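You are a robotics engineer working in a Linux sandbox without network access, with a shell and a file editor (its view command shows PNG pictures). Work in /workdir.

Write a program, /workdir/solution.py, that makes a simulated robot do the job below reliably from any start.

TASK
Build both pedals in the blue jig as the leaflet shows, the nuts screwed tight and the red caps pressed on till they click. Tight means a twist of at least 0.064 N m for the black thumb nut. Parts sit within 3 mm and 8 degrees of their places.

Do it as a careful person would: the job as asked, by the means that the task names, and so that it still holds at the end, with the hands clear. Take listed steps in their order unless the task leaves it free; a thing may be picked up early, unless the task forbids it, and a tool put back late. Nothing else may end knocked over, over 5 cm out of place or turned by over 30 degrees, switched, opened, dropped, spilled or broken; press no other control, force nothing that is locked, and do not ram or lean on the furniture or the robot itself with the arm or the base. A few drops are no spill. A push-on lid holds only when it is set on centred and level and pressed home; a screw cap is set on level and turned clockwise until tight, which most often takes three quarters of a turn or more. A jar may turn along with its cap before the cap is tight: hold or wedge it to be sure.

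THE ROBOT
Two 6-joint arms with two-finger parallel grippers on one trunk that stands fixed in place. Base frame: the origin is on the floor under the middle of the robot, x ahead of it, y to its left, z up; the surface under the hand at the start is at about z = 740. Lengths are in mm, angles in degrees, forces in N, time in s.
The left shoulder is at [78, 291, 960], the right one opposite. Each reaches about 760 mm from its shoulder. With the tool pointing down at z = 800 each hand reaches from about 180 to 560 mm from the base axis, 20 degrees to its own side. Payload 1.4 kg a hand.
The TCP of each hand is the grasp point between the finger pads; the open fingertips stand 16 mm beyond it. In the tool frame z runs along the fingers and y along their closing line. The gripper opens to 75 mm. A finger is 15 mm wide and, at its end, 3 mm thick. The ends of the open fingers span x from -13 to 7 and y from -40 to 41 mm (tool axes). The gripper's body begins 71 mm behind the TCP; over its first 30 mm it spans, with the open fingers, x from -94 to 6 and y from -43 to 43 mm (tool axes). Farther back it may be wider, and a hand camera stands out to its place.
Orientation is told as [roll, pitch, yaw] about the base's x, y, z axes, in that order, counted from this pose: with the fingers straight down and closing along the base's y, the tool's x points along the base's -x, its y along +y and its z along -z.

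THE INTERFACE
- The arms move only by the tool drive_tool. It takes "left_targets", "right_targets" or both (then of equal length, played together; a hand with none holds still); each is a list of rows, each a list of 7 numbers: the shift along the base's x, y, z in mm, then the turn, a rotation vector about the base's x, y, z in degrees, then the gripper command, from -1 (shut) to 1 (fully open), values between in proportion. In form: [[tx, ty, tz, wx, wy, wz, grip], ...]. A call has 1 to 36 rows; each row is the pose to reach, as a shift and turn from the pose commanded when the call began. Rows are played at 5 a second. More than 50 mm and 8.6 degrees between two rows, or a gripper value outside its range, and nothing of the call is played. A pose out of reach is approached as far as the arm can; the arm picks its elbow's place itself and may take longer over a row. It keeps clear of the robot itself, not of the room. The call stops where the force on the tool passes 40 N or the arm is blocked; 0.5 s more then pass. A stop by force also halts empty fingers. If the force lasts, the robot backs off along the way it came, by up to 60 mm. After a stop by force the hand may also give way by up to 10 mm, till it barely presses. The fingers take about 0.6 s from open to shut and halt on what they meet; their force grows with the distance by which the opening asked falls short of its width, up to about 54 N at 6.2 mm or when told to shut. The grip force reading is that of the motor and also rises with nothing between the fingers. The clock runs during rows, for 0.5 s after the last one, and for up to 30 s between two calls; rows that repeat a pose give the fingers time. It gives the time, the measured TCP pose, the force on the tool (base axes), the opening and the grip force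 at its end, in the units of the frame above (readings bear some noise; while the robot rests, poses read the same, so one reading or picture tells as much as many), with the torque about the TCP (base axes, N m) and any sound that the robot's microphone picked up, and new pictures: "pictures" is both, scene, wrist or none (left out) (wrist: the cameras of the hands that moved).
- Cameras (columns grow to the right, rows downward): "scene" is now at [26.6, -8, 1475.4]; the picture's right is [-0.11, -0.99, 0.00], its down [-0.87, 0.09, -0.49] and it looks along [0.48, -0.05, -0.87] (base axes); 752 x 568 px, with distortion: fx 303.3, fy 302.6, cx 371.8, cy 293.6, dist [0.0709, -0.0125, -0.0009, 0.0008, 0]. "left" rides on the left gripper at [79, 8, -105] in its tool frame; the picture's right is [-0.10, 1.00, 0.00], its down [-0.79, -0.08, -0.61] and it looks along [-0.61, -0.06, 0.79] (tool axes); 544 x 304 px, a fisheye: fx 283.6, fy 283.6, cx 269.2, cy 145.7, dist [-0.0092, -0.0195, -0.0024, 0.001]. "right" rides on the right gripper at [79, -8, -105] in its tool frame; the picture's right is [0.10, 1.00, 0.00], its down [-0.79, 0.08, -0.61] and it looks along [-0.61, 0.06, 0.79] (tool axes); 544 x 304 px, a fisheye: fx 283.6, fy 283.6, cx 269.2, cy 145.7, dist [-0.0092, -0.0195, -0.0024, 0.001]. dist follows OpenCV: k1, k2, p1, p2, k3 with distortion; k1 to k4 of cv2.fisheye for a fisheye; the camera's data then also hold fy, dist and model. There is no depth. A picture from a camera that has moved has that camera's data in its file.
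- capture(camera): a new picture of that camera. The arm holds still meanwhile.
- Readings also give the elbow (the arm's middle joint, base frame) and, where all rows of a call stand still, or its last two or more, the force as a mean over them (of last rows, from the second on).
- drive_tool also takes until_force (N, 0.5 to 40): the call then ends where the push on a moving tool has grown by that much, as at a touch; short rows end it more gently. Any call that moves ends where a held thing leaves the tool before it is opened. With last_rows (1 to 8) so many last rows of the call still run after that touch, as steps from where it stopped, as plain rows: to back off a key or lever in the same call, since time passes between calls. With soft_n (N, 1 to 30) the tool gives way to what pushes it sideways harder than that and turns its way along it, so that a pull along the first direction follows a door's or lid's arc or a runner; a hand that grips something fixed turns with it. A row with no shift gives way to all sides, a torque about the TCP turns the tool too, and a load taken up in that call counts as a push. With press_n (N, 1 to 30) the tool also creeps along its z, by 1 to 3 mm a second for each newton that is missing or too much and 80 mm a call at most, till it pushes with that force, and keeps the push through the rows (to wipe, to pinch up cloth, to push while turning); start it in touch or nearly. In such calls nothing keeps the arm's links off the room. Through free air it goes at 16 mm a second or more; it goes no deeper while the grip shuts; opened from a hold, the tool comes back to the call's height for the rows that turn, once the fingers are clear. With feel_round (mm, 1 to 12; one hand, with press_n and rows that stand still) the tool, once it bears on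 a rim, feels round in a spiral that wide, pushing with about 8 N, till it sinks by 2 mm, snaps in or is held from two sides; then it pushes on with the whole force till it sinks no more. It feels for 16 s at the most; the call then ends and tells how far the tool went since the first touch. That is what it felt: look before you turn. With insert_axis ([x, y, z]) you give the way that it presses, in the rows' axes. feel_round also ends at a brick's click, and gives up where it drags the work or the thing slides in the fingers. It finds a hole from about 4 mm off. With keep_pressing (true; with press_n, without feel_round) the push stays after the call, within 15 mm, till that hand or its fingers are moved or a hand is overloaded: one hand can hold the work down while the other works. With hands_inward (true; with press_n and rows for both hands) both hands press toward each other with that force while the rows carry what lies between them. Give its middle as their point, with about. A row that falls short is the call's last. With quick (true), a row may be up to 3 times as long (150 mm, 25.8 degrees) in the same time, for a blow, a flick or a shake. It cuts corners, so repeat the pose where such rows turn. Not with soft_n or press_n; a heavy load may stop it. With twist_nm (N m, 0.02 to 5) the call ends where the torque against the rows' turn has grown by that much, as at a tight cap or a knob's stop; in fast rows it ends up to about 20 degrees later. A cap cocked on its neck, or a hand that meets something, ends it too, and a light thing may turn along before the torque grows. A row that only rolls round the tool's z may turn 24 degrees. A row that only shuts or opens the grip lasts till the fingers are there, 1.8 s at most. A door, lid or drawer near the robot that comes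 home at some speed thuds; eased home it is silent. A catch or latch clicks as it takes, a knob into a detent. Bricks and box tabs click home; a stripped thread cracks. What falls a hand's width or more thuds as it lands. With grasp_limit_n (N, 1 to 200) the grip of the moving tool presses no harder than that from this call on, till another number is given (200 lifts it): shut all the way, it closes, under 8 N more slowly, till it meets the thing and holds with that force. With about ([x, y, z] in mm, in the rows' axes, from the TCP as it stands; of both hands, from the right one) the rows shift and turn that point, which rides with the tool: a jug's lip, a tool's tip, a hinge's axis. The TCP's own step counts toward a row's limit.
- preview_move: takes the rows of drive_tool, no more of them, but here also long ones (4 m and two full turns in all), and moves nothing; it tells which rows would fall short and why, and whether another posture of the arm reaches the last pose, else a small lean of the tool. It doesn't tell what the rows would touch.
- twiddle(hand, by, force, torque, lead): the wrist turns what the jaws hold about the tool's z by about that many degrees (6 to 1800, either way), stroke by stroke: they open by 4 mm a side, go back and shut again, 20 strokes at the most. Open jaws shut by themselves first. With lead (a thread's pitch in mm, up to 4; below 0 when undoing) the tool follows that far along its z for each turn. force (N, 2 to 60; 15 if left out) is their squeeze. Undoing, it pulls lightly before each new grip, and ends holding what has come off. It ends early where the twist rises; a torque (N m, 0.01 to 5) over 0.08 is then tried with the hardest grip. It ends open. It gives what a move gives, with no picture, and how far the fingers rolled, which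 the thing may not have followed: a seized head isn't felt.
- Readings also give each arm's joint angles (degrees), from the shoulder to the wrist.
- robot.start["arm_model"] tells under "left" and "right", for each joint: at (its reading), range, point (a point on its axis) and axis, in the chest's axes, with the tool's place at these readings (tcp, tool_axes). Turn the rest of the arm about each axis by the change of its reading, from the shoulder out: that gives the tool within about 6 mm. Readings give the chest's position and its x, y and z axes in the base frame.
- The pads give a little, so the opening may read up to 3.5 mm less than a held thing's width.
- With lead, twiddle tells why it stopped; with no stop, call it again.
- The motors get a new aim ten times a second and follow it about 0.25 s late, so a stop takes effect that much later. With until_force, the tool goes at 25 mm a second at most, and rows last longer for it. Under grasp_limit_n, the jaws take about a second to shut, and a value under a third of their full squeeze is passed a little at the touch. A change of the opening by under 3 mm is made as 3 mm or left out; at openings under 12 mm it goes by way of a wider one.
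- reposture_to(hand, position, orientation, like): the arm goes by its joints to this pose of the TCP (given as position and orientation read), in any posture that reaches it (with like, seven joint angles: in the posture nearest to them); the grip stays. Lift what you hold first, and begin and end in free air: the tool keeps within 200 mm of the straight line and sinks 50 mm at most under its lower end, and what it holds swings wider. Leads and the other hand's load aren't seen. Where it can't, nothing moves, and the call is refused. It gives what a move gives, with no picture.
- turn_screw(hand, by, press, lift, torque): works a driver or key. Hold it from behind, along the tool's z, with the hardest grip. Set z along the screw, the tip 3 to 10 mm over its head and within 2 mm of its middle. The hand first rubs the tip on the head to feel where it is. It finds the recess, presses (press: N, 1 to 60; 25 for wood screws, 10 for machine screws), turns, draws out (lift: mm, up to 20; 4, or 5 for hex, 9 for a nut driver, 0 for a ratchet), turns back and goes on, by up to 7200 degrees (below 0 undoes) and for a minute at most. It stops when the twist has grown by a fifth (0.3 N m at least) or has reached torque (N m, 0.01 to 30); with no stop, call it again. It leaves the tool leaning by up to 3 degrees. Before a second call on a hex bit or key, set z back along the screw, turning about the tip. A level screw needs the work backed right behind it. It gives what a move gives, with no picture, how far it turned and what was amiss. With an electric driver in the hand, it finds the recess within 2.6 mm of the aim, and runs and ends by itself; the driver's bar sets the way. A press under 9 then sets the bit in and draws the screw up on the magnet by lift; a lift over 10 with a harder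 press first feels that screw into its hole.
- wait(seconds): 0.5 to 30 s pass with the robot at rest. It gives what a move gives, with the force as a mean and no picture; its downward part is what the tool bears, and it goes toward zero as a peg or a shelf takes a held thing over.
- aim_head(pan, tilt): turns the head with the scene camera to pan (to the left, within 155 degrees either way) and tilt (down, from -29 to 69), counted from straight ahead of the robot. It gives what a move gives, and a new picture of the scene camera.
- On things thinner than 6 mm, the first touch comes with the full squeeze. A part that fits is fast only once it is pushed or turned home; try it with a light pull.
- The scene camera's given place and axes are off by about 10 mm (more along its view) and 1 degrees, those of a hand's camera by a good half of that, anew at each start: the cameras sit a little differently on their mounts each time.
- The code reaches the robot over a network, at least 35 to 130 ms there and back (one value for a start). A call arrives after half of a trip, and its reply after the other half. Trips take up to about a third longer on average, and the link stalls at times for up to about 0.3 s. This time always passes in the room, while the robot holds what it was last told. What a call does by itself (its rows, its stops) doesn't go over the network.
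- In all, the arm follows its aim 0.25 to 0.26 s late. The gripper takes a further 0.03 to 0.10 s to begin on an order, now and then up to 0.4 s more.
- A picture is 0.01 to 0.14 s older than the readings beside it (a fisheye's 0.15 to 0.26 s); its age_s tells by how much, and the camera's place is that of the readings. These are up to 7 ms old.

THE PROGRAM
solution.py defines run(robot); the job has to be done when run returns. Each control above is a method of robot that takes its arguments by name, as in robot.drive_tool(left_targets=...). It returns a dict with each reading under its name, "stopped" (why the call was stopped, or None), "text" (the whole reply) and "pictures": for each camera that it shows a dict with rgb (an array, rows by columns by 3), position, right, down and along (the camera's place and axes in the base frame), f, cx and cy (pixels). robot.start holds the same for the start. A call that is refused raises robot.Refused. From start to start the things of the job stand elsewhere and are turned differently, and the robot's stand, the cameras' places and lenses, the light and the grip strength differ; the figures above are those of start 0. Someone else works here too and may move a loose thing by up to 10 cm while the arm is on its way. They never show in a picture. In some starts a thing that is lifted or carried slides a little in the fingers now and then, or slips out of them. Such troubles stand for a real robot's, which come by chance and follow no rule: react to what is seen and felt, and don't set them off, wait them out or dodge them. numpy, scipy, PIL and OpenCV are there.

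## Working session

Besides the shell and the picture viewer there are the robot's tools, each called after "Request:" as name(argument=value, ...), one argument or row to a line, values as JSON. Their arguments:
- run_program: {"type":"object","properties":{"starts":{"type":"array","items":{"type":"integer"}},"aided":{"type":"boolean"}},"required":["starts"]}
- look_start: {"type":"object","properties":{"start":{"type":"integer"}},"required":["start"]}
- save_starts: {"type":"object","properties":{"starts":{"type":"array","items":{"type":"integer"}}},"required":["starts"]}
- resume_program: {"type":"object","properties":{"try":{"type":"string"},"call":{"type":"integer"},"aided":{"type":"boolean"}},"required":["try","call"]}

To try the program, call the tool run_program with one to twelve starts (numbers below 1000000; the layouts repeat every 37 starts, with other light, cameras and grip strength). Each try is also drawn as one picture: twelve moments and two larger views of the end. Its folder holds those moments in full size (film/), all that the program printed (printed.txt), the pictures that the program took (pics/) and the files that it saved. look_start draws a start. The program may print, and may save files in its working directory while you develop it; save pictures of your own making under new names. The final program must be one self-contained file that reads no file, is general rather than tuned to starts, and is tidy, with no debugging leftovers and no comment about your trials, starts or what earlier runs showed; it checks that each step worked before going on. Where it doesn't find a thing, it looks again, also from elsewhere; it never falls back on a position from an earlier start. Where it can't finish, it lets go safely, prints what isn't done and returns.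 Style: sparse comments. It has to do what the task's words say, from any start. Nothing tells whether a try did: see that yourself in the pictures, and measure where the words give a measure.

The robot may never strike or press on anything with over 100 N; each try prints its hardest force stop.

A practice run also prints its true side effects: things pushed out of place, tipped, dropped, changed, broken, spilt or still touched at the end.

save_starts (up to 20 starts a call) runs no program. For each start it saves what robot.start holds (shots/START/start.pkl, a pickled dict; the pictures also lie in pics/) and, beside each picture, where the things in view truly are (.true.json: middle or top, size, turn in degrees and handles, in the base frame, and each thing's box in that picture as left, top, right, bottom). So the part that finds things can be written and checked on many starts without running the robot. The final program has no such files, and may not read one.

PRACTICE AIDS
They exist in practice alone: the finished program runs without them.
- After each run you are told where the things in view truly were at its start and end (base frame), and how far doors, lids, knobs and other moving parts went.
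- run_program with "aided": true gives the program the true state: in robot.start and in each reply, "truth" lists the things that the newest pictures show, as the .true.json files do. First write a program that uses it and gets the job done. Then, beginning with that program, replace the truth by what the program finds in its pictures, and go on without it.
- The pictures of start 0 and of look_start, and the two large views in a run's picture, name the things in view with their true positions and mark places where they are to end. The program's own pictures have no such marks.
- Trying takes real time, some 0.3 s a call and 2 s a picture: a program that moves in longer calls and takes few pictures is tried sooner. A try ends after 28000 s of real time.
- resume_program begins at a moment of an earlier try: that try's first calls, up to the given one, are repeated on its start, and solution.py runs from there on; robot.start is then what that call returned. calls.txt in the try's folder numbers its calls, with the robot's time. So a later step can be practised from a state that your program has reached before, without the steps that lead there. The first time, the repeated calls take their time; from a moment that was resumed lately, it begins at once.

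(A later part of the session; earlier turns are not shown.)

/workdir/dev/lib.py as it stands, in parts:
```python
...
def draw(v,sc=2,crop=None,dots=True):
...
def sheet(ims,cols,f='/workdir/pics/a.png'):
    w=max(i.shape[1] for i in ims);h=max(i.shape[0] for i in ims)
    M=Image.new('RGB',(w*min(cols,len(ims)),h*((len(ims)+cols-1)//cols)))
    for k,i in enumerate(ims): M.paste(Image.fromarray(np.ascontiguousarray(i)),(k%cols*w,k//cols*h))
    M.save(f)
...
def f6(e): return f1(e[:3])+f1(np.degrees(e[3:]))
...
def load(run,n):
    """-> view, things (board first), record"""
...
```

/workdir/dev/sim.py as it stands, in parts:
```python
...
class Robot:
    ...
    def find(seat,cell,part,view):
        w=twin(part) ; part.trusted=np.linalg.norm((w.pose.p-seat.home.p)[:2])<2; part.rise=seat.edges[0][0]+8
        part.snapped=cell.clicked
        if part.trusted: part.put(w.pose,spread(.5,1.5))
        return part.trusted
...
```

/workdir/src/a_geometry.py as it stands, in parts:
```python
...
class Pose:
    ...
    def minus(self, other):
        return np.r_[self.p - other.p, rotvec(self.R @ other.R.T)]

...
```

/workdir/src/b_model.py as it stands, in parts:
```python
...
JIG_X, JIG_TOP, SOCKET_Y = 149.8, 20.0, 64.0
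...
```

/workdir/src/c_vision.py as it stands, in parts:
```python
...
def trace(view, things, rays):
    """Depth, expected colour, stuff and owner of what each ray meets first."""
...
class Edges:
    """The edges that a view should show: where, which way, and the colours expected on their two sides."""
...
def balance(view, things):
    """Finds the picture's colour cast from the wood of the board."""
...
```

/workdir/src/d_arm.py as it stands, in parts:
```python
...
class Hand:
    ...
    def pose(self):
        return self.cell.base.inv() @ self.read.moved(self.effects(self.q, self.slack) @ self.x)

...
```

```bash
cd /workdir; cat src/g_find.py
```

```text
ON_END, ON_BACK, ON_SIDE, INVERTED = np.eye(3), turn(Y, 90), turn(X, 90), turn(X, 180)
RESTS = {'body': (ON_END, ON_BACK, ON_SIDE, INVERTED), 'cap': (ON_END, ON_BACK, INVERTED), 'spindle': (ON_END, turn(Y, 93)),
         'reflector': (ON_END, ON_BACK, ON_SIDE), **{kind: (ON_END, ON_BACK) for kind in RINGS}}
SIGHTS = [(0, 0, 100), (0, 0, 150), (-70, 0, 110), (-90, 0, 170), (-30, 100, 110), (-30, -100, 110)]  # in the tool's frame
LOOKS = {'spindle': (MIRROR, STEEL), 'seal': (GREEN,), 'large bearing': (STEEL, DARK), 'body': (ALLOY,),
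         'small bearing': (STEEL, ROSE, PINK, RED), 'bush': (BRASS,), 'nut': (BLACK,), 'cap': (RED,), 'reflector': (AMBER,)}


def unlikeness(colour, stuffs):
    """Squared distance of tints from the shades that these stuffs take on."""
    misses = []
    for stuff in stuffs:
        lit, shaded = tint(COLOURS[stuff])
        hue = 0.055 + 0.09 * np.linalg.norm(lit[1:]) ** 1.5
        tolerance = np.array([0.4, hue, 1.2 * hue])
        offset, way = (colour - shaded) / tolerance, (lit - shaded) / tolerance
        share = np.clip(offset @ way / (way @ way + 1e-6), -0.2, 1.2)
        misses.append(((offset - share[..., None] * way) ** 2).sum(-1))
    return np.min(misses, 0)


def within(points, margin=0.0):
    return ((points[..., :2] > AREA[0] - margin) & (points[..., :2] < AREA[1] + margin)).all(-1)


def floor_at(point):
    if abs(point[0] - JIG_X) < 32 and abs(point[1]) < 125:
        return JIG_TOP
    return 0.0 if BOARD_X[0] < point[0] < BOARD_X[1] and BOARD_Y[0] < point[1] < BOARD_Y[1] else -THICKNESS


def apart(a, b):
    """The gap between two things; below 0, how deep the first reaches into the second."""
    points = where(b).local(where(a) @ a.skin)
    return min(solid.distance(points).min() for solid in b.solids)


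def evidence(view, known, kind):
    """For each pixel: does it show a thing of this kind (1) or not (-1)? Where something known may hide one, 0."""
    uv = np.stack(np.meshgrid(*(np.arange(0.5, n, 2) for n in view.size)), -1)
    ground = view.at_height(uv, -THICKNESS)
    near = view.inside(uv) & within(ground, 110) & (ground[..., 0] > AREA[0, 0] + 3)
    stuff = np.full(near.shape, FINGER)
    stuff[near] = trace(view, known + view.riders, view.rays(uv[near]))[2]
    twins = unlikeness(tint(COLOURS), LOOKS[kind]).min(1) < 10
    twins[[OTHER, WOOD, MAT]], twins[FINGER] = False, True
    hidden, doubtful = (cv2.resize(cv2.dilate(mask.astype(np.uint8), np.ones((grow, grow))), view.rgb.shape[1::-1]) > 0
                        for mask, grow in ((~np.isin(stuff, (OTHER, WOOD, MAT, BLUE)), 1), (twins[stuff], 3)))
    colour = tint(cv2.GaussianBlur(view.image, (0, 0), 0.6)) - view.cast
    votes = np.tanh((np.minimum(unlikeness(colour, (WOOD, MAT)), 14) - unlikeness(colour, LOOKS[kind])) / 5)
    return np.where(doubtful, 0, np.where(hidden, np.maximum(votes, 0), votes)).astype(np.float32)


class Silhouette:
    """A kind of part as convex pieces, to be matched with the evidence of some views."""

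    def __init__(self, kind, views, votes):
        pieces, a = [], np.radians(np.arange(0, 360, 30))
        for solid in SHAPES[kind]:
            if isinstance(solid, Block):
                pieces.append(solid.corners)
            else:
                pieces += [np.vstack([np.c_[r * np.cos(a), r * np.sin(a), z + 0 * a] for r, z in solid.profile[k:k + 2]])
                           for k in np.flatnonzero(solid.z1 > solid.z0)]
        self.points, self.cuts = np.vstack(pieces), np.cumsum([len(piece) for piece in pieces])[:-1]
        self.middle = (self.points.min(0) + self.points.max(0)) / 2
        self.radius = np.linalg.norm(self.points - self.middle, axis=1).max()
        self.kind, self.views, self.votes = kind, views, votes

    def resting(self, place, R, floor):
        offsets = (self.points - self.middle) @ R.T
        return Pose(np.r_[place[:2], floor - offsets[:, 2].min()] - R @ self.middle, R)

    def draw(self, view, pose):
        """A patch that adds up the evidence inside the outline, less that just around it; and its corner in the picture."""
        uv = view.project(pose @ self.points)
        corner = np.floor(uv.min(0)).astype(int) - 5
        mask = np.zeros(np.minimum(np.ceil(uv.max(0)).astype(int) - corner + 6, 500)[::-1], np.uint8)
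        for piece in np.split(np.round((uv - corner) * 16).astype(np.int32), self.cuts):
            cv2.fillConvexPoly(mask, cv2.convexHull(piece), 1, 8, 4)
        return mask, corner

    def scale(self, view, pose):
        return (np.linalg.norm(pose @ self.middle - view.camera.p) / view.f[0] / self.radius) ** 2 * (1 if view.fisheye else 0.4)

    def score(self, pose):
        total = 0.0
        for view, votes in zip(self.views, self.votes):
            mask, corner = self.draw(view, pose)
            total += float((patch(votes, corner, mask.shape[::-1]) * mask).sum()) * self.scale(view, pose)
        return total

    def merit(self, known, thing):
        """How well the thing's edges, outline and shading agree with the views; less if it reaches into other things."""
        inside, outside, area, misses = 0.0, 0.0, 1.0, [np.zeros(1)]
        for view, votes in zip(self.views, self.votes):
            mask, corner = self.draw(view, thing.pose)
            seen = patch(votes, corner, mask.shape[::-1])
            inside += (seen * mask).sum()
            outside += (np.maximum(seen, 0) * (cv2.dilate(mask, np.ones((9, 9))) - cv2.dilate(mask, np.ones((3, 3))))).sum()
            area += (np.abs(seen) * mask).sum()
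            uv = np.argwhere(cv2.erode(mask, np.ones((3, 3))))[::3, ::-1] + corner
            uv = uv[view.inside(uv)]
            _, colour, _, owner = trace(view, [thing] + known + view.riders, view.rays(uv))
            miss = (tint(sample(view.image, uv)) - tint(colour))[owner == 0, 0]
            misses += [miss - np.median(miss)] if len(miss) else []
        thing.found *= min(1, thing.shown / 25)
        sunk = np.clip(-2 - min(apart(thing, other) for other in known), 0, 6)
        thing.parts = thing.found, (inside - outside) / area, np.minimum(np.concatenate(misses) ** 2, 1).mean() #DEV
        return thing.found + 0.6 * (inside - outside) / area - 2 * np.minimum(np.concatenate(misses) ** 2, 1).mean() - 0.12 * sunk

    def guesses(self, place, reach):
        """For each way of resting, the best place nearby; best first."""
        steps = np.linspace(-reach, reach, 31)
        shifts = np.stack(np.meshgrid(steps, steps, [0.0]), -1).reshape(-1, 3)
        floors = {floor_at(place + self.radius * d) for d in (X, -X, Y, -Y)}
        found = []
        for rest, floor in itertools.product(RESTS[self.kind], floors):
            upright = abs(rest[2, 2]) > 0.9
            for yaw in range(0, SYMMETRY.get(self.kind, 1) if upright else 360, 6 if self.kind == 'spindle' else 12):
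                pose, total = self.resting(place, turn(Z, yaw) @ rest, floor), 0.0
                for view, votes in zip(self.views, self.votes):
                    mask, corner = self.draw(view, pose)
                    moves = view.project(pose @ self.middle + shifts) - view.project(pose @ self.middle)
                    wide = int(min(np.abs(moves).max(), 150)) + 2
                    sums = cv2.matchTemplate(patch(votes, corner - wide, np.add(mask.shape[::-1], 2 * wide)), mask.astype(np.float32), cv2.TM_CCORR)
                    total = total + sample(sums, moves + wide)[:, 0] * self.scale(view, pose)
                found.append((total.max(), pose.shifted(shifts[total.argmax()])))
        return sorted(found, key=lambda guess: -guess[0])

    def climb(self, pose):
        rng, score = np.random.default_rng(0), self.score(pose)
        for size in np.geomspace(1, 0.15, 260):
            step = rng.standard_normal(6) * (rng.random(6) < 0.5) * size * (2.5, 2.5, 2.5, 0.1, 0.1, 0.1)
            other = pose.turned(rot(step[3:]), pose @ self.middle).shifted(step[:3])
            better = self.score(other)
            if better > score:
                pose, score = other, better
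        return score, pose


def patch(image, corner, size):
    out = np.zeros(size[::-1], np.float32)
    low, high = np.maximum(corner, 0), np.minimum(np.add(corner, size), image.shape[::-1])
    if (high > low).all():
        out[low[1] - corner[1]:high[1] - corner[1], low[0] - corner[0]:high[0] - corner[0]] = image[low[1]:high[1], low[0]:high[0]]
    return out


def sightings(view, votes, kind):
    """Places where a view shows something of about the right colour and size; likeliest first."""
    shape = Silhouette(kind, [], [])
    height = min(shape.middle[2], 25) - 6
    ground = np.stack(np.meshgrid(*(np.arange(a - 80, b + 80, 2.0) for a, b in AREA.T), [height], indexing='ij'), -1)[:, :, 0]
    uv = view.project(ground)
    flat = np.maximum(sample(votes, uv)[..., 0], 0) * view.inside(uv)
    size = min(shape.radius, 40) / 2
    peaks = cv2.GaussianBlur(flat, (0, 0), 0.6 * size) - 1.3 * cv2.GaussianBlur(flat, (0, 0), 1.6 * size)
    tops = np.argwhere((peaks == cv2.dilate(peaks, np.ones((2 * int(size) + 3,) * 2))) & (peaks > 0.03) & within(ground))
    return sorted(((float(peaks[i, j]), ground[i, j]) for i, j in tops), key=lambda top: -top[0])


def find_board(cell, picture):
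    """The board's pose in the base frame, from the blue jig and then all edges; None where it does not show."""
    given = camera_pose(picture)
    view = View(picture, given)
    blue = cv2.morphologyEx((tint(view.image)[..., 1:] < (-0.25, -0.15)).all(2).astype(np.uint8), cv2.MORPH_CLOSE, np.ones((5, 5)))
    count, labels, stats, _ = cv2.connectedComponentsWithStats(blue)
    for k in 1 + np.argsort(-stats[1:, cv2.CC_STAT_AREA])[:4]:
        points = view.at_height(np.argwhere(labels == k)[:, ::-1], TABLE_HEIGHT + THICKNESS + JIG_TOP - 4)[:, :2]
        middle, sides, yaw = cv2.minAreaRect(points.astype(np.float32))
        if 170 < max(sides) < 300 and min(sides) < 130:
            base = Pose((*middle, TABLE_HEIGHT + THICKNESS), turn(Z, wrap(yaw + 90 * (sides[0] > sides[1]), 180))) @ Pose(-X * JIG_X)
            seen = View(picture, base.inv() @ given, cov=hinged(base.local(given.p) * -1 + X * JIG_X, (12, 12, 15), (1.5, 1.5, 2.5)))
            search(seen, [cell.board], seen)
            balance(seen, [cell.board])
            fit([seen], cell.scene(), [seen], reaches=(5, 3, 2, 2))
            if cell.board.found > 0.45:
                R = turn(Z, (given @ seen.pose.inv()).yaw)
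                return Pose((*(given.p - R @ seen.pose.p)[:2], TABLE_HEIGHT + THICKNESS), R), seen
    return None, None


def overview(cell):
    """A view from the head, with both hands out of the way."""
    for hand in cell.hands:
        cell.park(hand)
    for pan, tilt in ((0, 58), (-15, 50), (15, 66)):
        base, view = find_board(cell, cell.robot.aim_head(pan=pan, tilt=tilt)['pictures']['scene'])
        if view:
            view.riders = [cell.shelf] + [hand.body() for hand in cell.hands]
            return base, view
    raise Trouble('the board with the jig is not to be seen')


def vantage(cell, point, taken=(), hands=None):
    """A hand and a pose from which its camera sees the point and much of the board, and not as the views taken did."""
    R = np.array([attitude(heading, tilt) for heading in range(-120, 121, 15) for tilt in range(-20, 41, 10)])
    marks, options = np.array([solid.centre for solid in cell.board.solids if solid.radius < 100]), []
    for hand, sight in itertools.product(hands or cell.hands, SIGHTS):
        p = point - R @ sight
        eye = p + R @ hand.mount.p
        local = (marks - eye[:, None]) @ (R @ hand.mount.R)
        shown = ((np.abs(local[..., :2]) < local[..., 2:] * (1.1, 0.45)).all(2) * 250 / np.linalg.norm(local, axis=2)).sum(1)
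        cost = hand.reach(p, R)[1] + awkwardness(R) / 2 + 5 / (1 + shown / 3)
        cost += np.linalg.norm(eye - point, axis=1) / 60 + np.linalg.norm(p - hand.pose.p, axis=1) / 300 + hand.parked
        for view in taken:
            cost += 8 * np.exp(7 * (unit(eye - point) @ unit(view.camera.p - point) - 1))
        options += [(cost[k], hand, Pose(p[k], R[k])) for k in np.flatnonzero(np.isfinite(cost))]
    room, solid, best = Room(cell.obstacles()), Room(cell.scene()).points - point, (np.inf, None, None)
    for cost, hand, pose in sorted(options, key=lambda option: option[0]):
        if cost < best[0] and room.clearance(pose, hand.shape(FULL_GAP)) > 8:
            way = unit(pose @ hand.mount.p - point)
            hiding = (solid @ way > 15) & (np.linalg.norm(np.cross(solid, way), axis=1) < 14)
            best = min(best, (cost + min(hiding.sum() / 20, 4), hand, pose), key=lambda option: option[0])
    if best[1] is None:
        raise Trouble('no hand can look at that place')
    return best[1:]


def glance(cell, point, taken=(), hands=None):
    hand, pose = vantage(cell, point, taken, hands)
    cell.travel(hand, pose, FULL_GAP)
    return cell.look(hand)


def candidates(known, kind, views, place):
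    """Things of this kind, posed near the place, that could explain the views; each with its merit, the best first."""
    shape = Silhouette(kind, views, [evidence(view, known, kind) for view in views])
    poses, found = [], []
    for _, pose in shape.guesses(place, 30):
        if len(poses) < 7 and all(angle(pose.axis, other.axis) > 35 or kind in SYMMETRY and abs(pose.R[:, 1] @ other.R[:, 1]) < 0.8
                                  for other in poses):
            poses.append(pose)
    loose, resting = (2.5, 6), ((2.5, 2.5, 0.1), (0.3, 0.3, 6))
    for pose, play in [(shape.climb(pose)[1], loose) for pose in poses] + [(pose, resting) for pose in poses if kind in RINGS]:
        thing = Thing(kind, LIT[kind], pose, hinged(pose.R @ shape.middle, *play))
        fit(views, known + [thing], [thing], only=[thing], reaches=(5, 4, 3, 2))
        found.append((shape.merit(known, thing), thing))
    return sorted(found, key=lambda pair: -pair[0])


def inspect(cell, part, place, views=()):
    """Looks at a place from several sides, and takes what lies there for the part if it fits."""
    views, place = [view for view in views if view.fisheye and view.good], np.r_[place[:2], floor_at(place) + 10]
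    taken, best = list(views), None
    while len(taken) < 4:
        taken.append(glance(cell, place, taken))
        views += taken[-1:] * taken[-1].good
        if len(views) < 2:
            continue
        (merit, best), *others = candidates(cell.scene(), part.kind, views, place)
        either_way = part.kind in RINGS or part.kind == 'reflector'
        turned = [(m, angle(other.pose.axis, best.pose.axis)) for m, other in others]
        lead = merit - max([m for m, a in turned if 25 < a < (155 if either_way else 181)], default=-9)
        say('  inspect', part.kind, f1(place), '->', f1(best.pose.p), f1(best.pose.axis), 'merit %.2f (%.2f %.2f %.2f) lead %.2f' % (merit, *best.parts, lead)) #DEV
        if merit < 0.05 or merit > 0.45 and lead > 0.1:
            break
        place = best.pose @ best.skin.mean(0)
    if best is None or merit < 0.3 or best.found < 0.3:
        return False
    pose = best.pose
    if pose.axis[2] > 0.997 and part.kind not in SYMMETRY:
        pose = Pose(pose.p)
    part.put(pose, hinged(pose.R @ best.skin.mean(0), 0.8, 1.5))
    part.trusted, part.traced, part.misses, part.rise = True, True, 0, 24
    return True


def hunt(cell, part, view=None):
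    """Finds a part: where it was last, then from the head, then all over the bench."""
    part.trusted, tried = False, []

    def views():
        if part.traced:
            last = part.pose @ part.skin.mean(0)
            yield glance(cell, np.r_[np.clip(last[:2], *AREA), floor_at(last) + 10]), [last]
        yield view or overview(cell)[1], []
        for x, y in itertools.product((60, 240, -60), (-90, 90, -280, 280)):
            with contextlib.suppress(Trouble):
                yield glance(cell, np.array([x, y, 0.0])), []

    for seen, places in views():
        sighted = sightings(seen, evidence(seen, cell.scene(), part.kind), part.kind)[:3]
        say('  hunt', part.kind, [('%.2f' % s, f1(p[:2])) for s, p in sighted]) #DEV
        for place in places + [place for _, place in sighted]:
            if all(np.linalg.norm((place - other)[:2]) > 22 for other in tried):
                tried.append(place)
                with contextlib.suppress(Trouble):
                    if inspect(cell, part, place, [seen]):
                        return
    raise Trouble('a %s is not to be found' % part.kind)
```

```bash
cd /workdir; export OMP_NUM_THREADS=1; cat > t40.py <<'E'
import glob,pickle,numpy as np
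from scipy.spatial.transform import Rotation as Ro
rows=[]
for f in sorted(glob.glob('runs/027_*/look_*.pkl')):
    r=pickle.load(open(f,'rb'))
    s=[(sh,fo) for k,d,sh,fo in r['stats'] if d and k=='body' and sh>0]
    n=sum(a for a,b in s); fo=sum(a*b for a,b in s)/max(n,1)
    e=np.linalg.norm(r['pose'][0]-r['expected'][0]); sig=np.sqrt(np.trace(r['cov'][:3,:3]))
    rows.append((f.split('/')[1],r['n'],r['found'],n,fo,e,sig))
A=np.array([r[2:] for r in rows])
m=A[:,1]>100
print(len(A),m.sum(),np.percentile(A[m,2],[0.5,1,2,5,25,50]).round(2))
print('e pct',np.percentile(A[:,3],[50,90,95,98,99]).round(1),'q pct',np.percentile(A[:,0],[.5,1,2,5,25]).round(2))
for r in rows:
    if r[3]>100 and r[4]<0.33 or r[5]>4 and r[1]>1 or r[2]<0.5: print(r[0][4:],r[1],'q %.2f n %d fo %.2f e %.1f sig %.1f'%r[2:])
E
python3 t40.py | head -90
```

```text
2012 1209 [0.12 0.17 0.26 0.31 0.57 0.64]
e pct [0.7 1.8 2.5 4.6 8.5] q pct [0.55 0.6  0.67 0.74 0.82]
start113 2 q 0.87 n 0 fo 0.00 e 7.3 sig 7.3
start113 13 q 0.48 n 0 fo 0.00 e 0.3 sig 1.9
start113 73 q 0.43 n 0 fo 0.00 e 0.6 sig 2.0
start114 2 q 0.89 n 0 fo 0.00 e 4.3 sig 2.9
start114 121 q 0.82 n 171 fo 0.68 e 11.5 sig 14.1
start114 122 q 0.83 n 138 fo 0.12 e 5.5 sig 1.7
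start114 123 q 0.83 n 139 fo 0.52 e 30.5 sig 14.1
start114 124 q 0.68 n 246 fo 0.28 e 9.2 sig 2.9
start114 125 q 0.87 n 338 fo 0.66 e 6.8 sig 2.4
start114 130 q 0.71 n 251 fo 0.29 e 3.9 sig 2.6
start114 131 q 0.78 n 233 fo 0.29 e 19.7 sig 14.1
start114 132 q 0.67 n 255 fo 0.20 e 13.7 sig 14.0
start114 133 q 0.79 n 240 fo 0.29 e 4.1 sig 2.1
start114 134 q 0.80 n 214 fo 0.29 e 4.1 sig 2.5
start114 151 q 0.81 n 231 fo 0.26 e 2.3 sig 2.6
start114 152 q 0.81 n 250 fo 0.28 e 2.4 sig 2.1
start114 153 q 0.82 n 239 fo 0.29 e 0.9 sig 1.8
start114 154 q 0.79 n 234 fo 0.31 e 2.8 sig 2.4
start114 155 q 0.81 n 256 fo 0.28 e 1.8 sig 2.3
start114 156 q 0.83 n 257 fo 0.28 e 1.2 sig 1.5
start114 157 q 0.83 n 258 fo 0.30 e 1.3 sig 1.7
start114 158 q 0.81 n 250 fo 0.28 e 1.3 sig 1.6
start114 159 q 0.81 n 244 fo 0.30 e 2.6 sig 2.5
start114 160 q 0.83 n 265 fo 0.31 e 2.8 sig 2.4
start114 161 q 0.81 n 259 fo 0.31 e 1.3 sig 1.8
start114 162 q 0.79 n 261 fo 0.30 e 1.3 sig 1.8
start114 163 q 0.83 n 255 fo 0.30 e 1.0 sig 1.5
start114 164 q 0.80 n 272 fo 0.32 e 2.5 sig 2.4
start114 165 q 0.82 n 264 fo 0.29 e 2.5 sig 2.3
start114 166 q 0.80 n 256 fo 0.29 e 2.1 sig 2.0
start114 167 q 0.79 n 258 fo 0.31 e 1.9 sig 2.0
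start114 168 q 0.81 n 262 fo 0.31 e 1.6 sig 1.8
start114 169 q 0.81 n 267 fo 0.26 e 3.5 sig 2.4
start114 170 q 0.77 n 265 fo 0.30 e 2.6 sig 2.3
start114 171 q 0.79 n 260 fo 0.29 e 0.9 sig 1.4
start114 172 q 0.80 n 258 fo 0.29 e 1.0 sig 1.5
start114 173 q 0.80 n 261 fo 0.30 e 1.2 sig 1.4
start114 174 q 0.80 n 265 fo 0.23 e 5.3 sig 2.8
start114 175 q 0.75 n 255 fo 0.27 e 3.5 sig 2.5
start114 176 q 0.77 n 259 fo 0.32 e 1.7 sig 1.5
start114 179 q 0.80 n 269 fo 0.27 e 4.6 sig 2.4
start114 180 q 0.78 n 273 fo 0.27 e 2.8 sig 2.4
start114 182 q 0.75 n 261 fo 0.31 e 3.0 sig 1.8
start114 183 q 0.77 n 283 fo 0.32 e 2.8 sig 2.1
start114 184 q 0.79 n 286 fo 0.31 e 4.6 sig 2.6
start114 188 q 0.76 n 283 fo 0.29 e 1.4 sig 1.6
start114 189 q 0.69 n 497 fo 0.26 e 3.5 sig 2.7
start119 2 q 0.91 n 0 fo 0.00 e 5.3 sig 9.4
start119 4 q 0.72 n 0 fo 0.00 e 5.7 sig 7.3
start119 230 q 0.72 n 375 fo 0.50 e 4.5 sig 2.5
start122 2 q 0.84 n 0 fo 0.00 e 6.7 sig 7.4
start122 5 q 0.94 n 0 fo 0.00 e 4.4 sig 9.0
start122 26 q 0.48 n 0 fo 0.00 e 0.9 sig 1.9
start122 27 q 0.49 n 0 fo 0.00 e 1.7 sig 1.8
start122 28 q 0.45 n 0 fo 0.00 e 1.4 sig 1.7
start130 2 q 0.85 n 0 fo 0.00 e 5.5 sig 6.7
start130 111 q 0.79 n 168 fo 0.18 e 6.4 sig 2.4
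start130 112 q 0.73 n 184 fo 0.11 e 5.9 sig 2.6
start130 113 q 0.87 n 188 fo 0.15 e 2.8 sig 2.4
start130 115 q 0.82 n 178 fo 0.17 e 6.5 sig 2.5
start130 116 q 0.70 n 202 fo 0.07 e 4.8 sig 2.4
start130 117 q 0.82 n 194 fo 0.15 e 3.0 sig 2.5
start130 118 q 0.76 n 183 fo 0.11 e 4.8 sig 2.5
start130 119 q 0.73 n 189 fo 0.08 e 4.9 sig 2.4
start130 120 q 0.87 n 368 fo 0.31 e 3.1 sig 2.7
start130 122 q 0.85 n 208 fo 0.29 e 1.0 sig 2.7
start130 147 q 0.77 n 140 fo 0.25 e 0.6 sig 2.6
start130 148 q 0.81 n 296 fo 0.26 e 1.6 sig 2.6
start130 161 q 0.93 n 160 fo 0.32 e 1.9 sig 2.2
start130 162 q 0.55 n 118 fo 0.27 e 2.7 sig 2.9
start130 169 q 0.68 n 109 fo 0.15 e 1.5 sig 2.8
start130 172 q 0.81 n 292 fo 0.29 e 1.1 sig 2.7
start130 174 q 0.85 n 317 fo 0.33 e 1.1 sig 2.3
start130 176 q 0.83 n 218 fo 0.32 e 0.9 sig 2.7
start130 179 q 0.80 n 190 fo 0.07 e 1.6 sig 2.8
start130 180 q 0.75 n 122 fo 0.16 e 0.6 sig 2.4
start130 183 q 0.84 n 393 fo 0.29 e 1.2 sig 2.7
start130 200 q 0.80 n 280 fo 0.32 e 1.1 sig 2.6
start130 202 q 0.73 n 116 fo 0.14 e 1.1 sig 2.6
start130 203 q 0.78 n 294 fo 0.25 e 0.9 sig 2.4
start130 215 q 0.69 n 113 fo 0.12 e 2.2 sig 2.9
start130 216 q 0.92 n 160 fo 0.26 e 1.2 sig 2.5
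start130 230 q 0.84 n 128 fo 0.24 e 1.7 sig 2.6
start130 232 q 0.86 n 184 fo 0.21 e 4.2 sig 2.5
start130 233 q 0.83 n 189 fo 0.19 e 4.0 sig 2.5
start130 234 q 0.83 n 182 fo 0.21 e 3.0 sig 2.4
start130 235 q 0.87 n 189 fo 0.29 e 3.3 sig 2.5
start133 2 q 0.80 n 0 fo 0.00 e 10.8 sig 7.7
```

```bash
cd /workdir; export OMP_NUM_THREADS=1; cat t38.py; sed -n 1,60p dev/lib.py; grep -n -E "^  #(178|179|180|215) " -B3 runs/027_start130/log.txt | cut -c1-170
```

```text
exec(open('/workdir/dev/lib.py').read())
def pic(run,n,pt=None,half=100,sc=2):
    v,T,r=load(run,n); balance(v,T)
    e=Edges(v,T+v.riders); v.edges=e; v.miss,w=e.find(v,2); v.weight=np.clip((w-.08)/.35,0,1)
    if pt is None: pt=v.pose@np.array([0,0,10.])
    return zoom(v,np.array(pt,float),half,sc)
if __name__=='__main__':
    half=int(sys.argv[1]); ims=[]; run=None
    for a in sys.argv[2:]:
        if 'start' in a: run=a
        else: ims.append(pic(run,int(a),None,half,200/half))
    sheet(ims,4)
import sys,pickle,glob,json,os,time
for _f in sorted(glob.glob('/workdir/src/[a-y]_*.py')): exec(compile(open(_f).read(),_f,'exec'))
from PIL import Image
np.set_printoptions(precision=2,suppress=True,linewidth=200)
def say(*a): pass
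def note(*a): pass
def stamp(*a): return ''
class Fake:
    class Refused(Exception): pass
    def __init__(s,n): s.start=pickle.load(open(f'/workdir/shots/{n}/start.pkl','rb'))
def draw(v,sc=2,crop=None,dots=True):
    im=cv2.resize(v.rgb,None,fx=sc,fy=sc,interpolation=cv2.INTER_CUBIC)
    if dots:
      for u,n,m,w in zip(v.edges.uv,v.edges.normal,v.miss,v.weight):
        c=(0,255,0) if w>.3 and abs(m)<1 else (255,0,255) if w>.3 else (255,0,0)
        cv2.circle(im,tuple(np.round(((u+.5)*sc-.5)*8).astype(int)),9,c,-1,cv2.LINE_AA,3)
    if v.fisheye: im=im[::-1,::-1]
    if crop: im=im[int(crop[1]*sc):int(crop[3]*sc),int(crop[0]*sc):int(crop[2]*sc)]
    return np.ascontiguousarray(im)
def sheet(ims,cols,f='/workdir/pics/a.png'):
    w=max(i.shape[1] for i in ims);h=max(i.shape[0] for i in ims)
    M=Image.new('RGB',(w*min(cols,len(ims)),h*((len(ims)+cols-1)//cols)))
    for k,i in enumerate(ims): M.paste(Image.fromarray(np.ascontiguousarray(i)),(k%cols*w,k//cols*h))
    M.save(f)
def hd(R): return round(np.degrees(np.arctan2(-R[0,1],R[1,1]))),round(np.degrees(np.arctan2(-R[2,0],-R[2,2])))
def f1(v): return '['+' '.join('%.1f'%a for a in np.ravel(v))+']'
def f6(e): return f1(e[:3])+f1(np.degrees(e[3:]))
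class FH:
    pass
def rundir(n): return sorted(glob.glob('/workdir/runs/%03d_*'%n))[0] if isinstance(n,int) else '/workdir/runs/'+n
def load(run,n):
    """-> view, things (board first), record"""
    r=pickle.load(open(rundir(run)+'/look_%03d.pkl'%n,'rb'))
    f,c,d,fe=r['lens']; h=FH(); h.pose=Pose(*r['pose'])
    rgb=r['rgb'] if 'rgb' in r else cv2.imdecode(r['png'],1)
    v=View(dict(rgb=rgb,f=f[0],fy=f[1],cx=c[0],cy=c[1],dist=d,model='fisheye' if fe else ''),h.pose,Pose(*r['mount']),r['cov'],h)
    fg=Thing('fingers',finger_solids(r['gap'])); fg.hand=h; fg.trusted=False; v.riders=[fg]
    T=[Thing('board',board_solids())]
    for k,p,R,inh,tr,free,cov,p0,R0 in r['parts']:
        t=Thing(k,SHAPES[k],Pose(p,R),cov); t.hand=h if inh else None; t.trusted=tr; t.free=free; t.before=Pose(p0,R0) if free else None; T.append(t)
    T[0].free=False
    return v,T,r
def zoom(v,pt,half=45,sc=5,dots=True):
    u=v.project(pt); x,y=(v.size-1-u) if v.fisheye else u
    x=np.clip(x,half,v.size[0]-half); y=np.clip(y,half,v.size[1]-half)
    return draw(v,sc,(int(x-half),int(y-half),int(x+half),int(y+half)),dots)
def replies(run):
    out=[]
    with open(rundir(run)+'/replies.pkl','rb') as f:
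        while 1:
            try: out.append(pickle.load(f))
            except EOFError: return out
def origin(n):
    lb=[t['centre'] for c in ('scene','left','right') for t in json.load(open(f'/workdir/shots/{n%37}/pics/000_{c}.true.json'))['things'] if t['name']=='large pedal bearing']
    O=np.mean(np.unique(lb,axis=0),0); O[2]=752; return O
def true_bodies(n):
    th={tuple(t['centre']):t for c in ('scene','left','right') for t in json.load(open(f'/workdir/shots/{n%37}/pics/000_{c}.true.json'))['things'] if t['name']=='pedal body'}
    return [(np.array(k)-origin(n),t['yaw'],t['tilt']) for k,t in th.items()]
def state(run,n):
    import io
434-  in seat nut [-0.1 0.5 1.4] 0.35 38 False
435-  #177 c510 l 1045 0.89 e[0.1 -0.6 0.0][0.0 -0.1 -0.1]
436-  hunt nut [('0.20', '[313.0 172.0]'), ('0.18', '[285.0 200.0]'), ('0.10', '[121.0 -64.0]')]
437:  #178 c512 l 1053 0.85 e[0.0 -0.1 0.5][0.0 -0.1 -0.2]
438-  inspect nut [155.2 -61.7 30.0] -> [185.2 -94.7 39.0] [0.9 -0.4 0.3] merit 0.38 (0.09 0.75 0.08) lead 0.20
439:  #179 c515 r 582 0.80 e[-1.0 1.0 -0.5][-0.1 0.1 0.1]
440-  inspect nut [190.0 -97.0 40.4] -> [164.9 -98.0 33.7] [-1.0 0.0 -0.0] merit 0.11 (0.08 0.42 0.11) lead 0.21
441:  #180 c517 r 802 0.75 e[-0.0 -0.6 -0.1][-0.1 -0.1 -0.1]
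--
507-  inspect nut [129.0 198.0 10.0] -> [97.6 218.5 9.3] [-1.0 0.2 -0.0] merit -0.51 (0.00 0.00 0.00) lead 0.01
508-  #214 c599 l 575 0.90 e[0.1 1.1 0.3][-0.0 -0.0 0.2]
509-  hunt nut [('0.18', '[377.0 -266.0]'), ('0.10', '[121.0 96.0]'), ('0.10', '[-51.0 -274.0]')]
510:  #215 c602 r 505 0.69 e[-0.4 2.0 -0.9][-0.1 0.3 -0.1]
```

```bash
cd /workdir; export OMP_NUM_THREADS=1; cat > t41.py <<'E'
exec(open('/workdir/t38.py').read().split("if __name__")[0])
ims=[]
for n in (147,179,200,215,112,233):
    v,T,r=load('027_start130',n); balance(v,T)
    e=Edges(v,T+v.riders); v.edges=e; v.miss,w=e.find(v,2); v.weight=np.clip((w-.08)/.35,0,1)
    ims.append(draw(v,1.2))
sheet(ims,2)
E
python3 t41.py
```

```text
(no output)
```

View /workdir/pics/a.png

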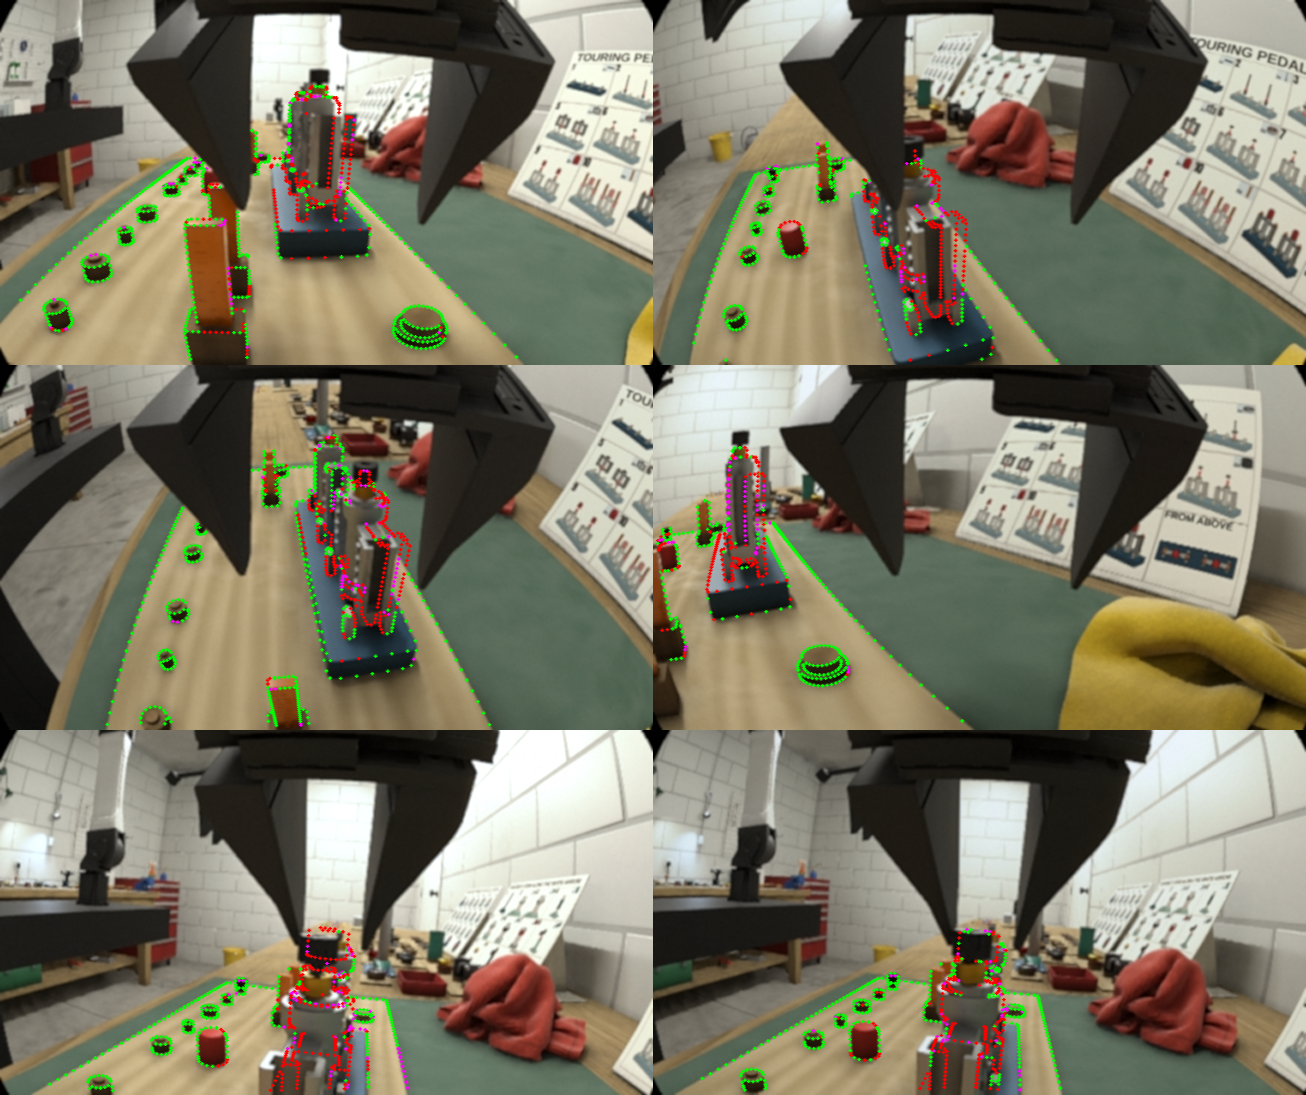

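```bash
cd /workdir; export OMP_NUM_THREADS=1; cat > t42.py <<'E'
exec(open('/workdir/dev/lib.py').read())
for n in (95,100,105,108,109,110,111,112,113,114,115,116,117,118,119,120,121,122,147,179,228,229,230,231,232,233,234,235,236,240,250):
    v,T,r=load('027_start130',n)
    print(n,r['side'][0],[f6(t.pose.minus(Pose((JIG_X,np.sign(t.pose.p[1])*64,28))))+'%s'%('*' if t.free else '') for t in T if t.kind=='body'],[ '%d %.2f'%(s,f) for k,d,s,f in r['stats'] if k=='body'])
E
python3 t42.py
```

```text
95 r ['[-0.0 0.0 0.0][-0.2 -0.0 -0.2]', '[0.3 -0.1 0.0][0.1 -0.1 -0.1]*'] ['193 0.66', '290 0.76']
100 r ['[-0.0 0.0 0.0][-0.2 -0.0 -0.2]', '[0.4 -0.0 0.1][0.2 -0.2 -0.0]'] ['96 0.58', '59 0.68']
105 r ['[-0.0 0.0 0.0][-0.2 -0.0 -0.2]', '[-0.1 0.1 0.0][0.1 0.1 -0.1]*'] ['124 0.75', '218 0.64']
108 r ['[-0.0 0.0 0.0][-0.2 -0.0 -0.2]', '[-0.1 0.1 0.0][0.1 0.1 -0.1]'] ['306 0.59', '412 0.61']
109 r ['[-0.0 0.0 0.0][-0.2 -0.0 -0.2]', '[0.1 0.0 0.0][0.0 0.2 0.3]*'] ['29 0.76', '87 0.52']
110 r ['[-0.0 0.0 0.0][-0.2 -0.0 -0.2]', '[0.1 0.0 0.0][-0.1 0.1 -0.8]*'] ['30 0.61', '156 0.70']
111 r ['[-0.0 0.0 0.0][-0.2 -0.0 -0.2]', '[0.7 0.7 0.1][-1.3 1.1 2.4]*'] ['27 0.28', '141 0.16']
112 r ['[-0.0 0.0 0.0][-0.2 -0.0 -0.2]', '[0.8 0.0 -0.0][-0.1 1.1 4.7]*'] ['22 0.23', '162 0.09']
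113 r ['[-0.0 0.0 0.0][-0.2 -0.0 -0.2]', '[0.7 0.7 0.1][-1.3 0.9 4.0]*'] ['22 0.74', '166 0.08']
114 r ['[-0.0 0.0 0.0][-0.2 -0.0 -0.2]', '[0.2 -0.1 0.0][-0.1 0.4 0.3]*'] ['18 0.63', '165 0.75']
115 r ['[-0.0 0.0 0.0][-0.2 -0.0 -0.2]', '[0.8 0.7 0.1][-1.3 1.1 3.0]*'] ['32 0.42', '146 0.11']
116 r ['[-0.0 0.0 0.0][-0.2 -0.0 -0.2]', '[1.1 0.1 0.0][-0.1 1.5 7.2]*'] ['25 0.20', '177 0.05']
117 r ['[-0.0 0.0 0.0][-0.2 -0.0 -0.2]', '[1.3 0.3 0.1][-0.6 1.7 6.7]*'] ['22 0.80', '172 0.06']
118 r ['[-0.0 0.0 0.0][-0.2 -0.0 -0.2]', '[1.7 0.4 0.0][-1.0 2.4 8.8]*'] ['22 0.50', '161 0.06']
119 r ['[-0.0 0.0 0.0][-0.2 -0.0 -0.2]', '[1.7 0.4 0.0][-0.7 2.4 7.5]*'] ['23 0.25', '166 0.05']
120 r ['[-0.0 0.0 0.0][-0.2 -0.0 -0.2]', '[1.7 0.4 0.0][-0.7 2.4 7.5]'] ['116 0.59', '252 0.18']
121 r ['[-0.0 0.0 0.0][-0.2 -0.0 -0.2]', '[1.7 0.4 0.0][-0.7 2.4 7.5]'] ['176 0.67', '176 0.27']
122 l ['[-0.0 0.0 0.0][-0.2 -0.0 -0.2]', '[1.7 0.4 0.0][-0.7 2.4 7.5]'] ['72 0.54', '136 0.16']
147 r ['[-0.0 0.0 0.0][-0.2 -0.0 -0.2]', '[1.7 0.4 0.0][-0.7 2.4 7.5]'] ['43 0.57', '97 0.11']
179 r ['[-0.0 0.0 0.0][-0.2 -0.0 -0.2]', '[1.7 0.4 0.0][-0.7 2.4 7.5]'] ['13 0.13', '177 0.07']
228 l ['[-0.0 0.0 0.0][-0.2 -0.0 -0.2]', '[1.7 0.4 0.0][-0.7 2.4 7.5]'] ['123 0.63', '151 0.28']
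229 l ['[-0.0 0.0 0.0][-0.2 -0.0 -0.2]', '[1.7 0.4 0.0][-0.7 2.4 7.5]'] ['159 0.63', '182 0.35']
230 r ['[-0.0 0.0 0.0][-0.2 -0.0 -0.2]', '[1.2 0.1 0.0][-0.1 1.9 -0.1]*'] ['31 0.73', '97 0.08']
231 r ['[-0.0 0.0 0.0][-0.2 -0.0 -0.2]', '[0.1 -0.0 0.0][-0.1 0.2 0.3]*'] ['13 0.68', '164 0.70']
232 r ['[-0.0 0.0 0.0][-0.2 -0.0 -0.2]', '[0.7 0.5 0.1][-0.9 1.0 2.3]*'] ['26 0.68', '158 0.13']
233 r ['[-0.0 0.0 0.0][-0.2 -0.0 -0.2]', '[0.7 0.2 0.0][-0.2 1.0 3.1]*'] ['28 0.74', '161 0.10']
234 r ['[-0.0 0.0 0.0][-0.2 -0.0 -0.2]', '[0.6 0.9 0.1][-1.7 0.8 4.8]*'] ['25 0.74', '157 0.13']
235 r ['[-0.0 0.0 0.0][-0.2 -0.0 -0.2]', '[0.2 0.1 0.0][-0.1 0.3 5.8]*'] ['30 0.85', '159 0.18']
236 r ['[-0.0 0.0 0.0][-0.2 -0.0 -0.2]', '[0.0 0.0 -0.0][-0.0 0.1 0.1]*'] ['29 0.79', '172 0.29']
240 l ['[-0.0 0.0 0.0][-0.2 -0.0 -0.2]', '[0.0 -0.1 0.0][-0.1 0.1 0.2]'] ['175 0.68', '34 0.50']
250 l ['[0.1 0.2 0.1][0.0 -0.3 0.0]', '[0.0 -0.1 0.0][-0.1 0.1 0.2]'] ['203 0.42', '52 0.51']
```

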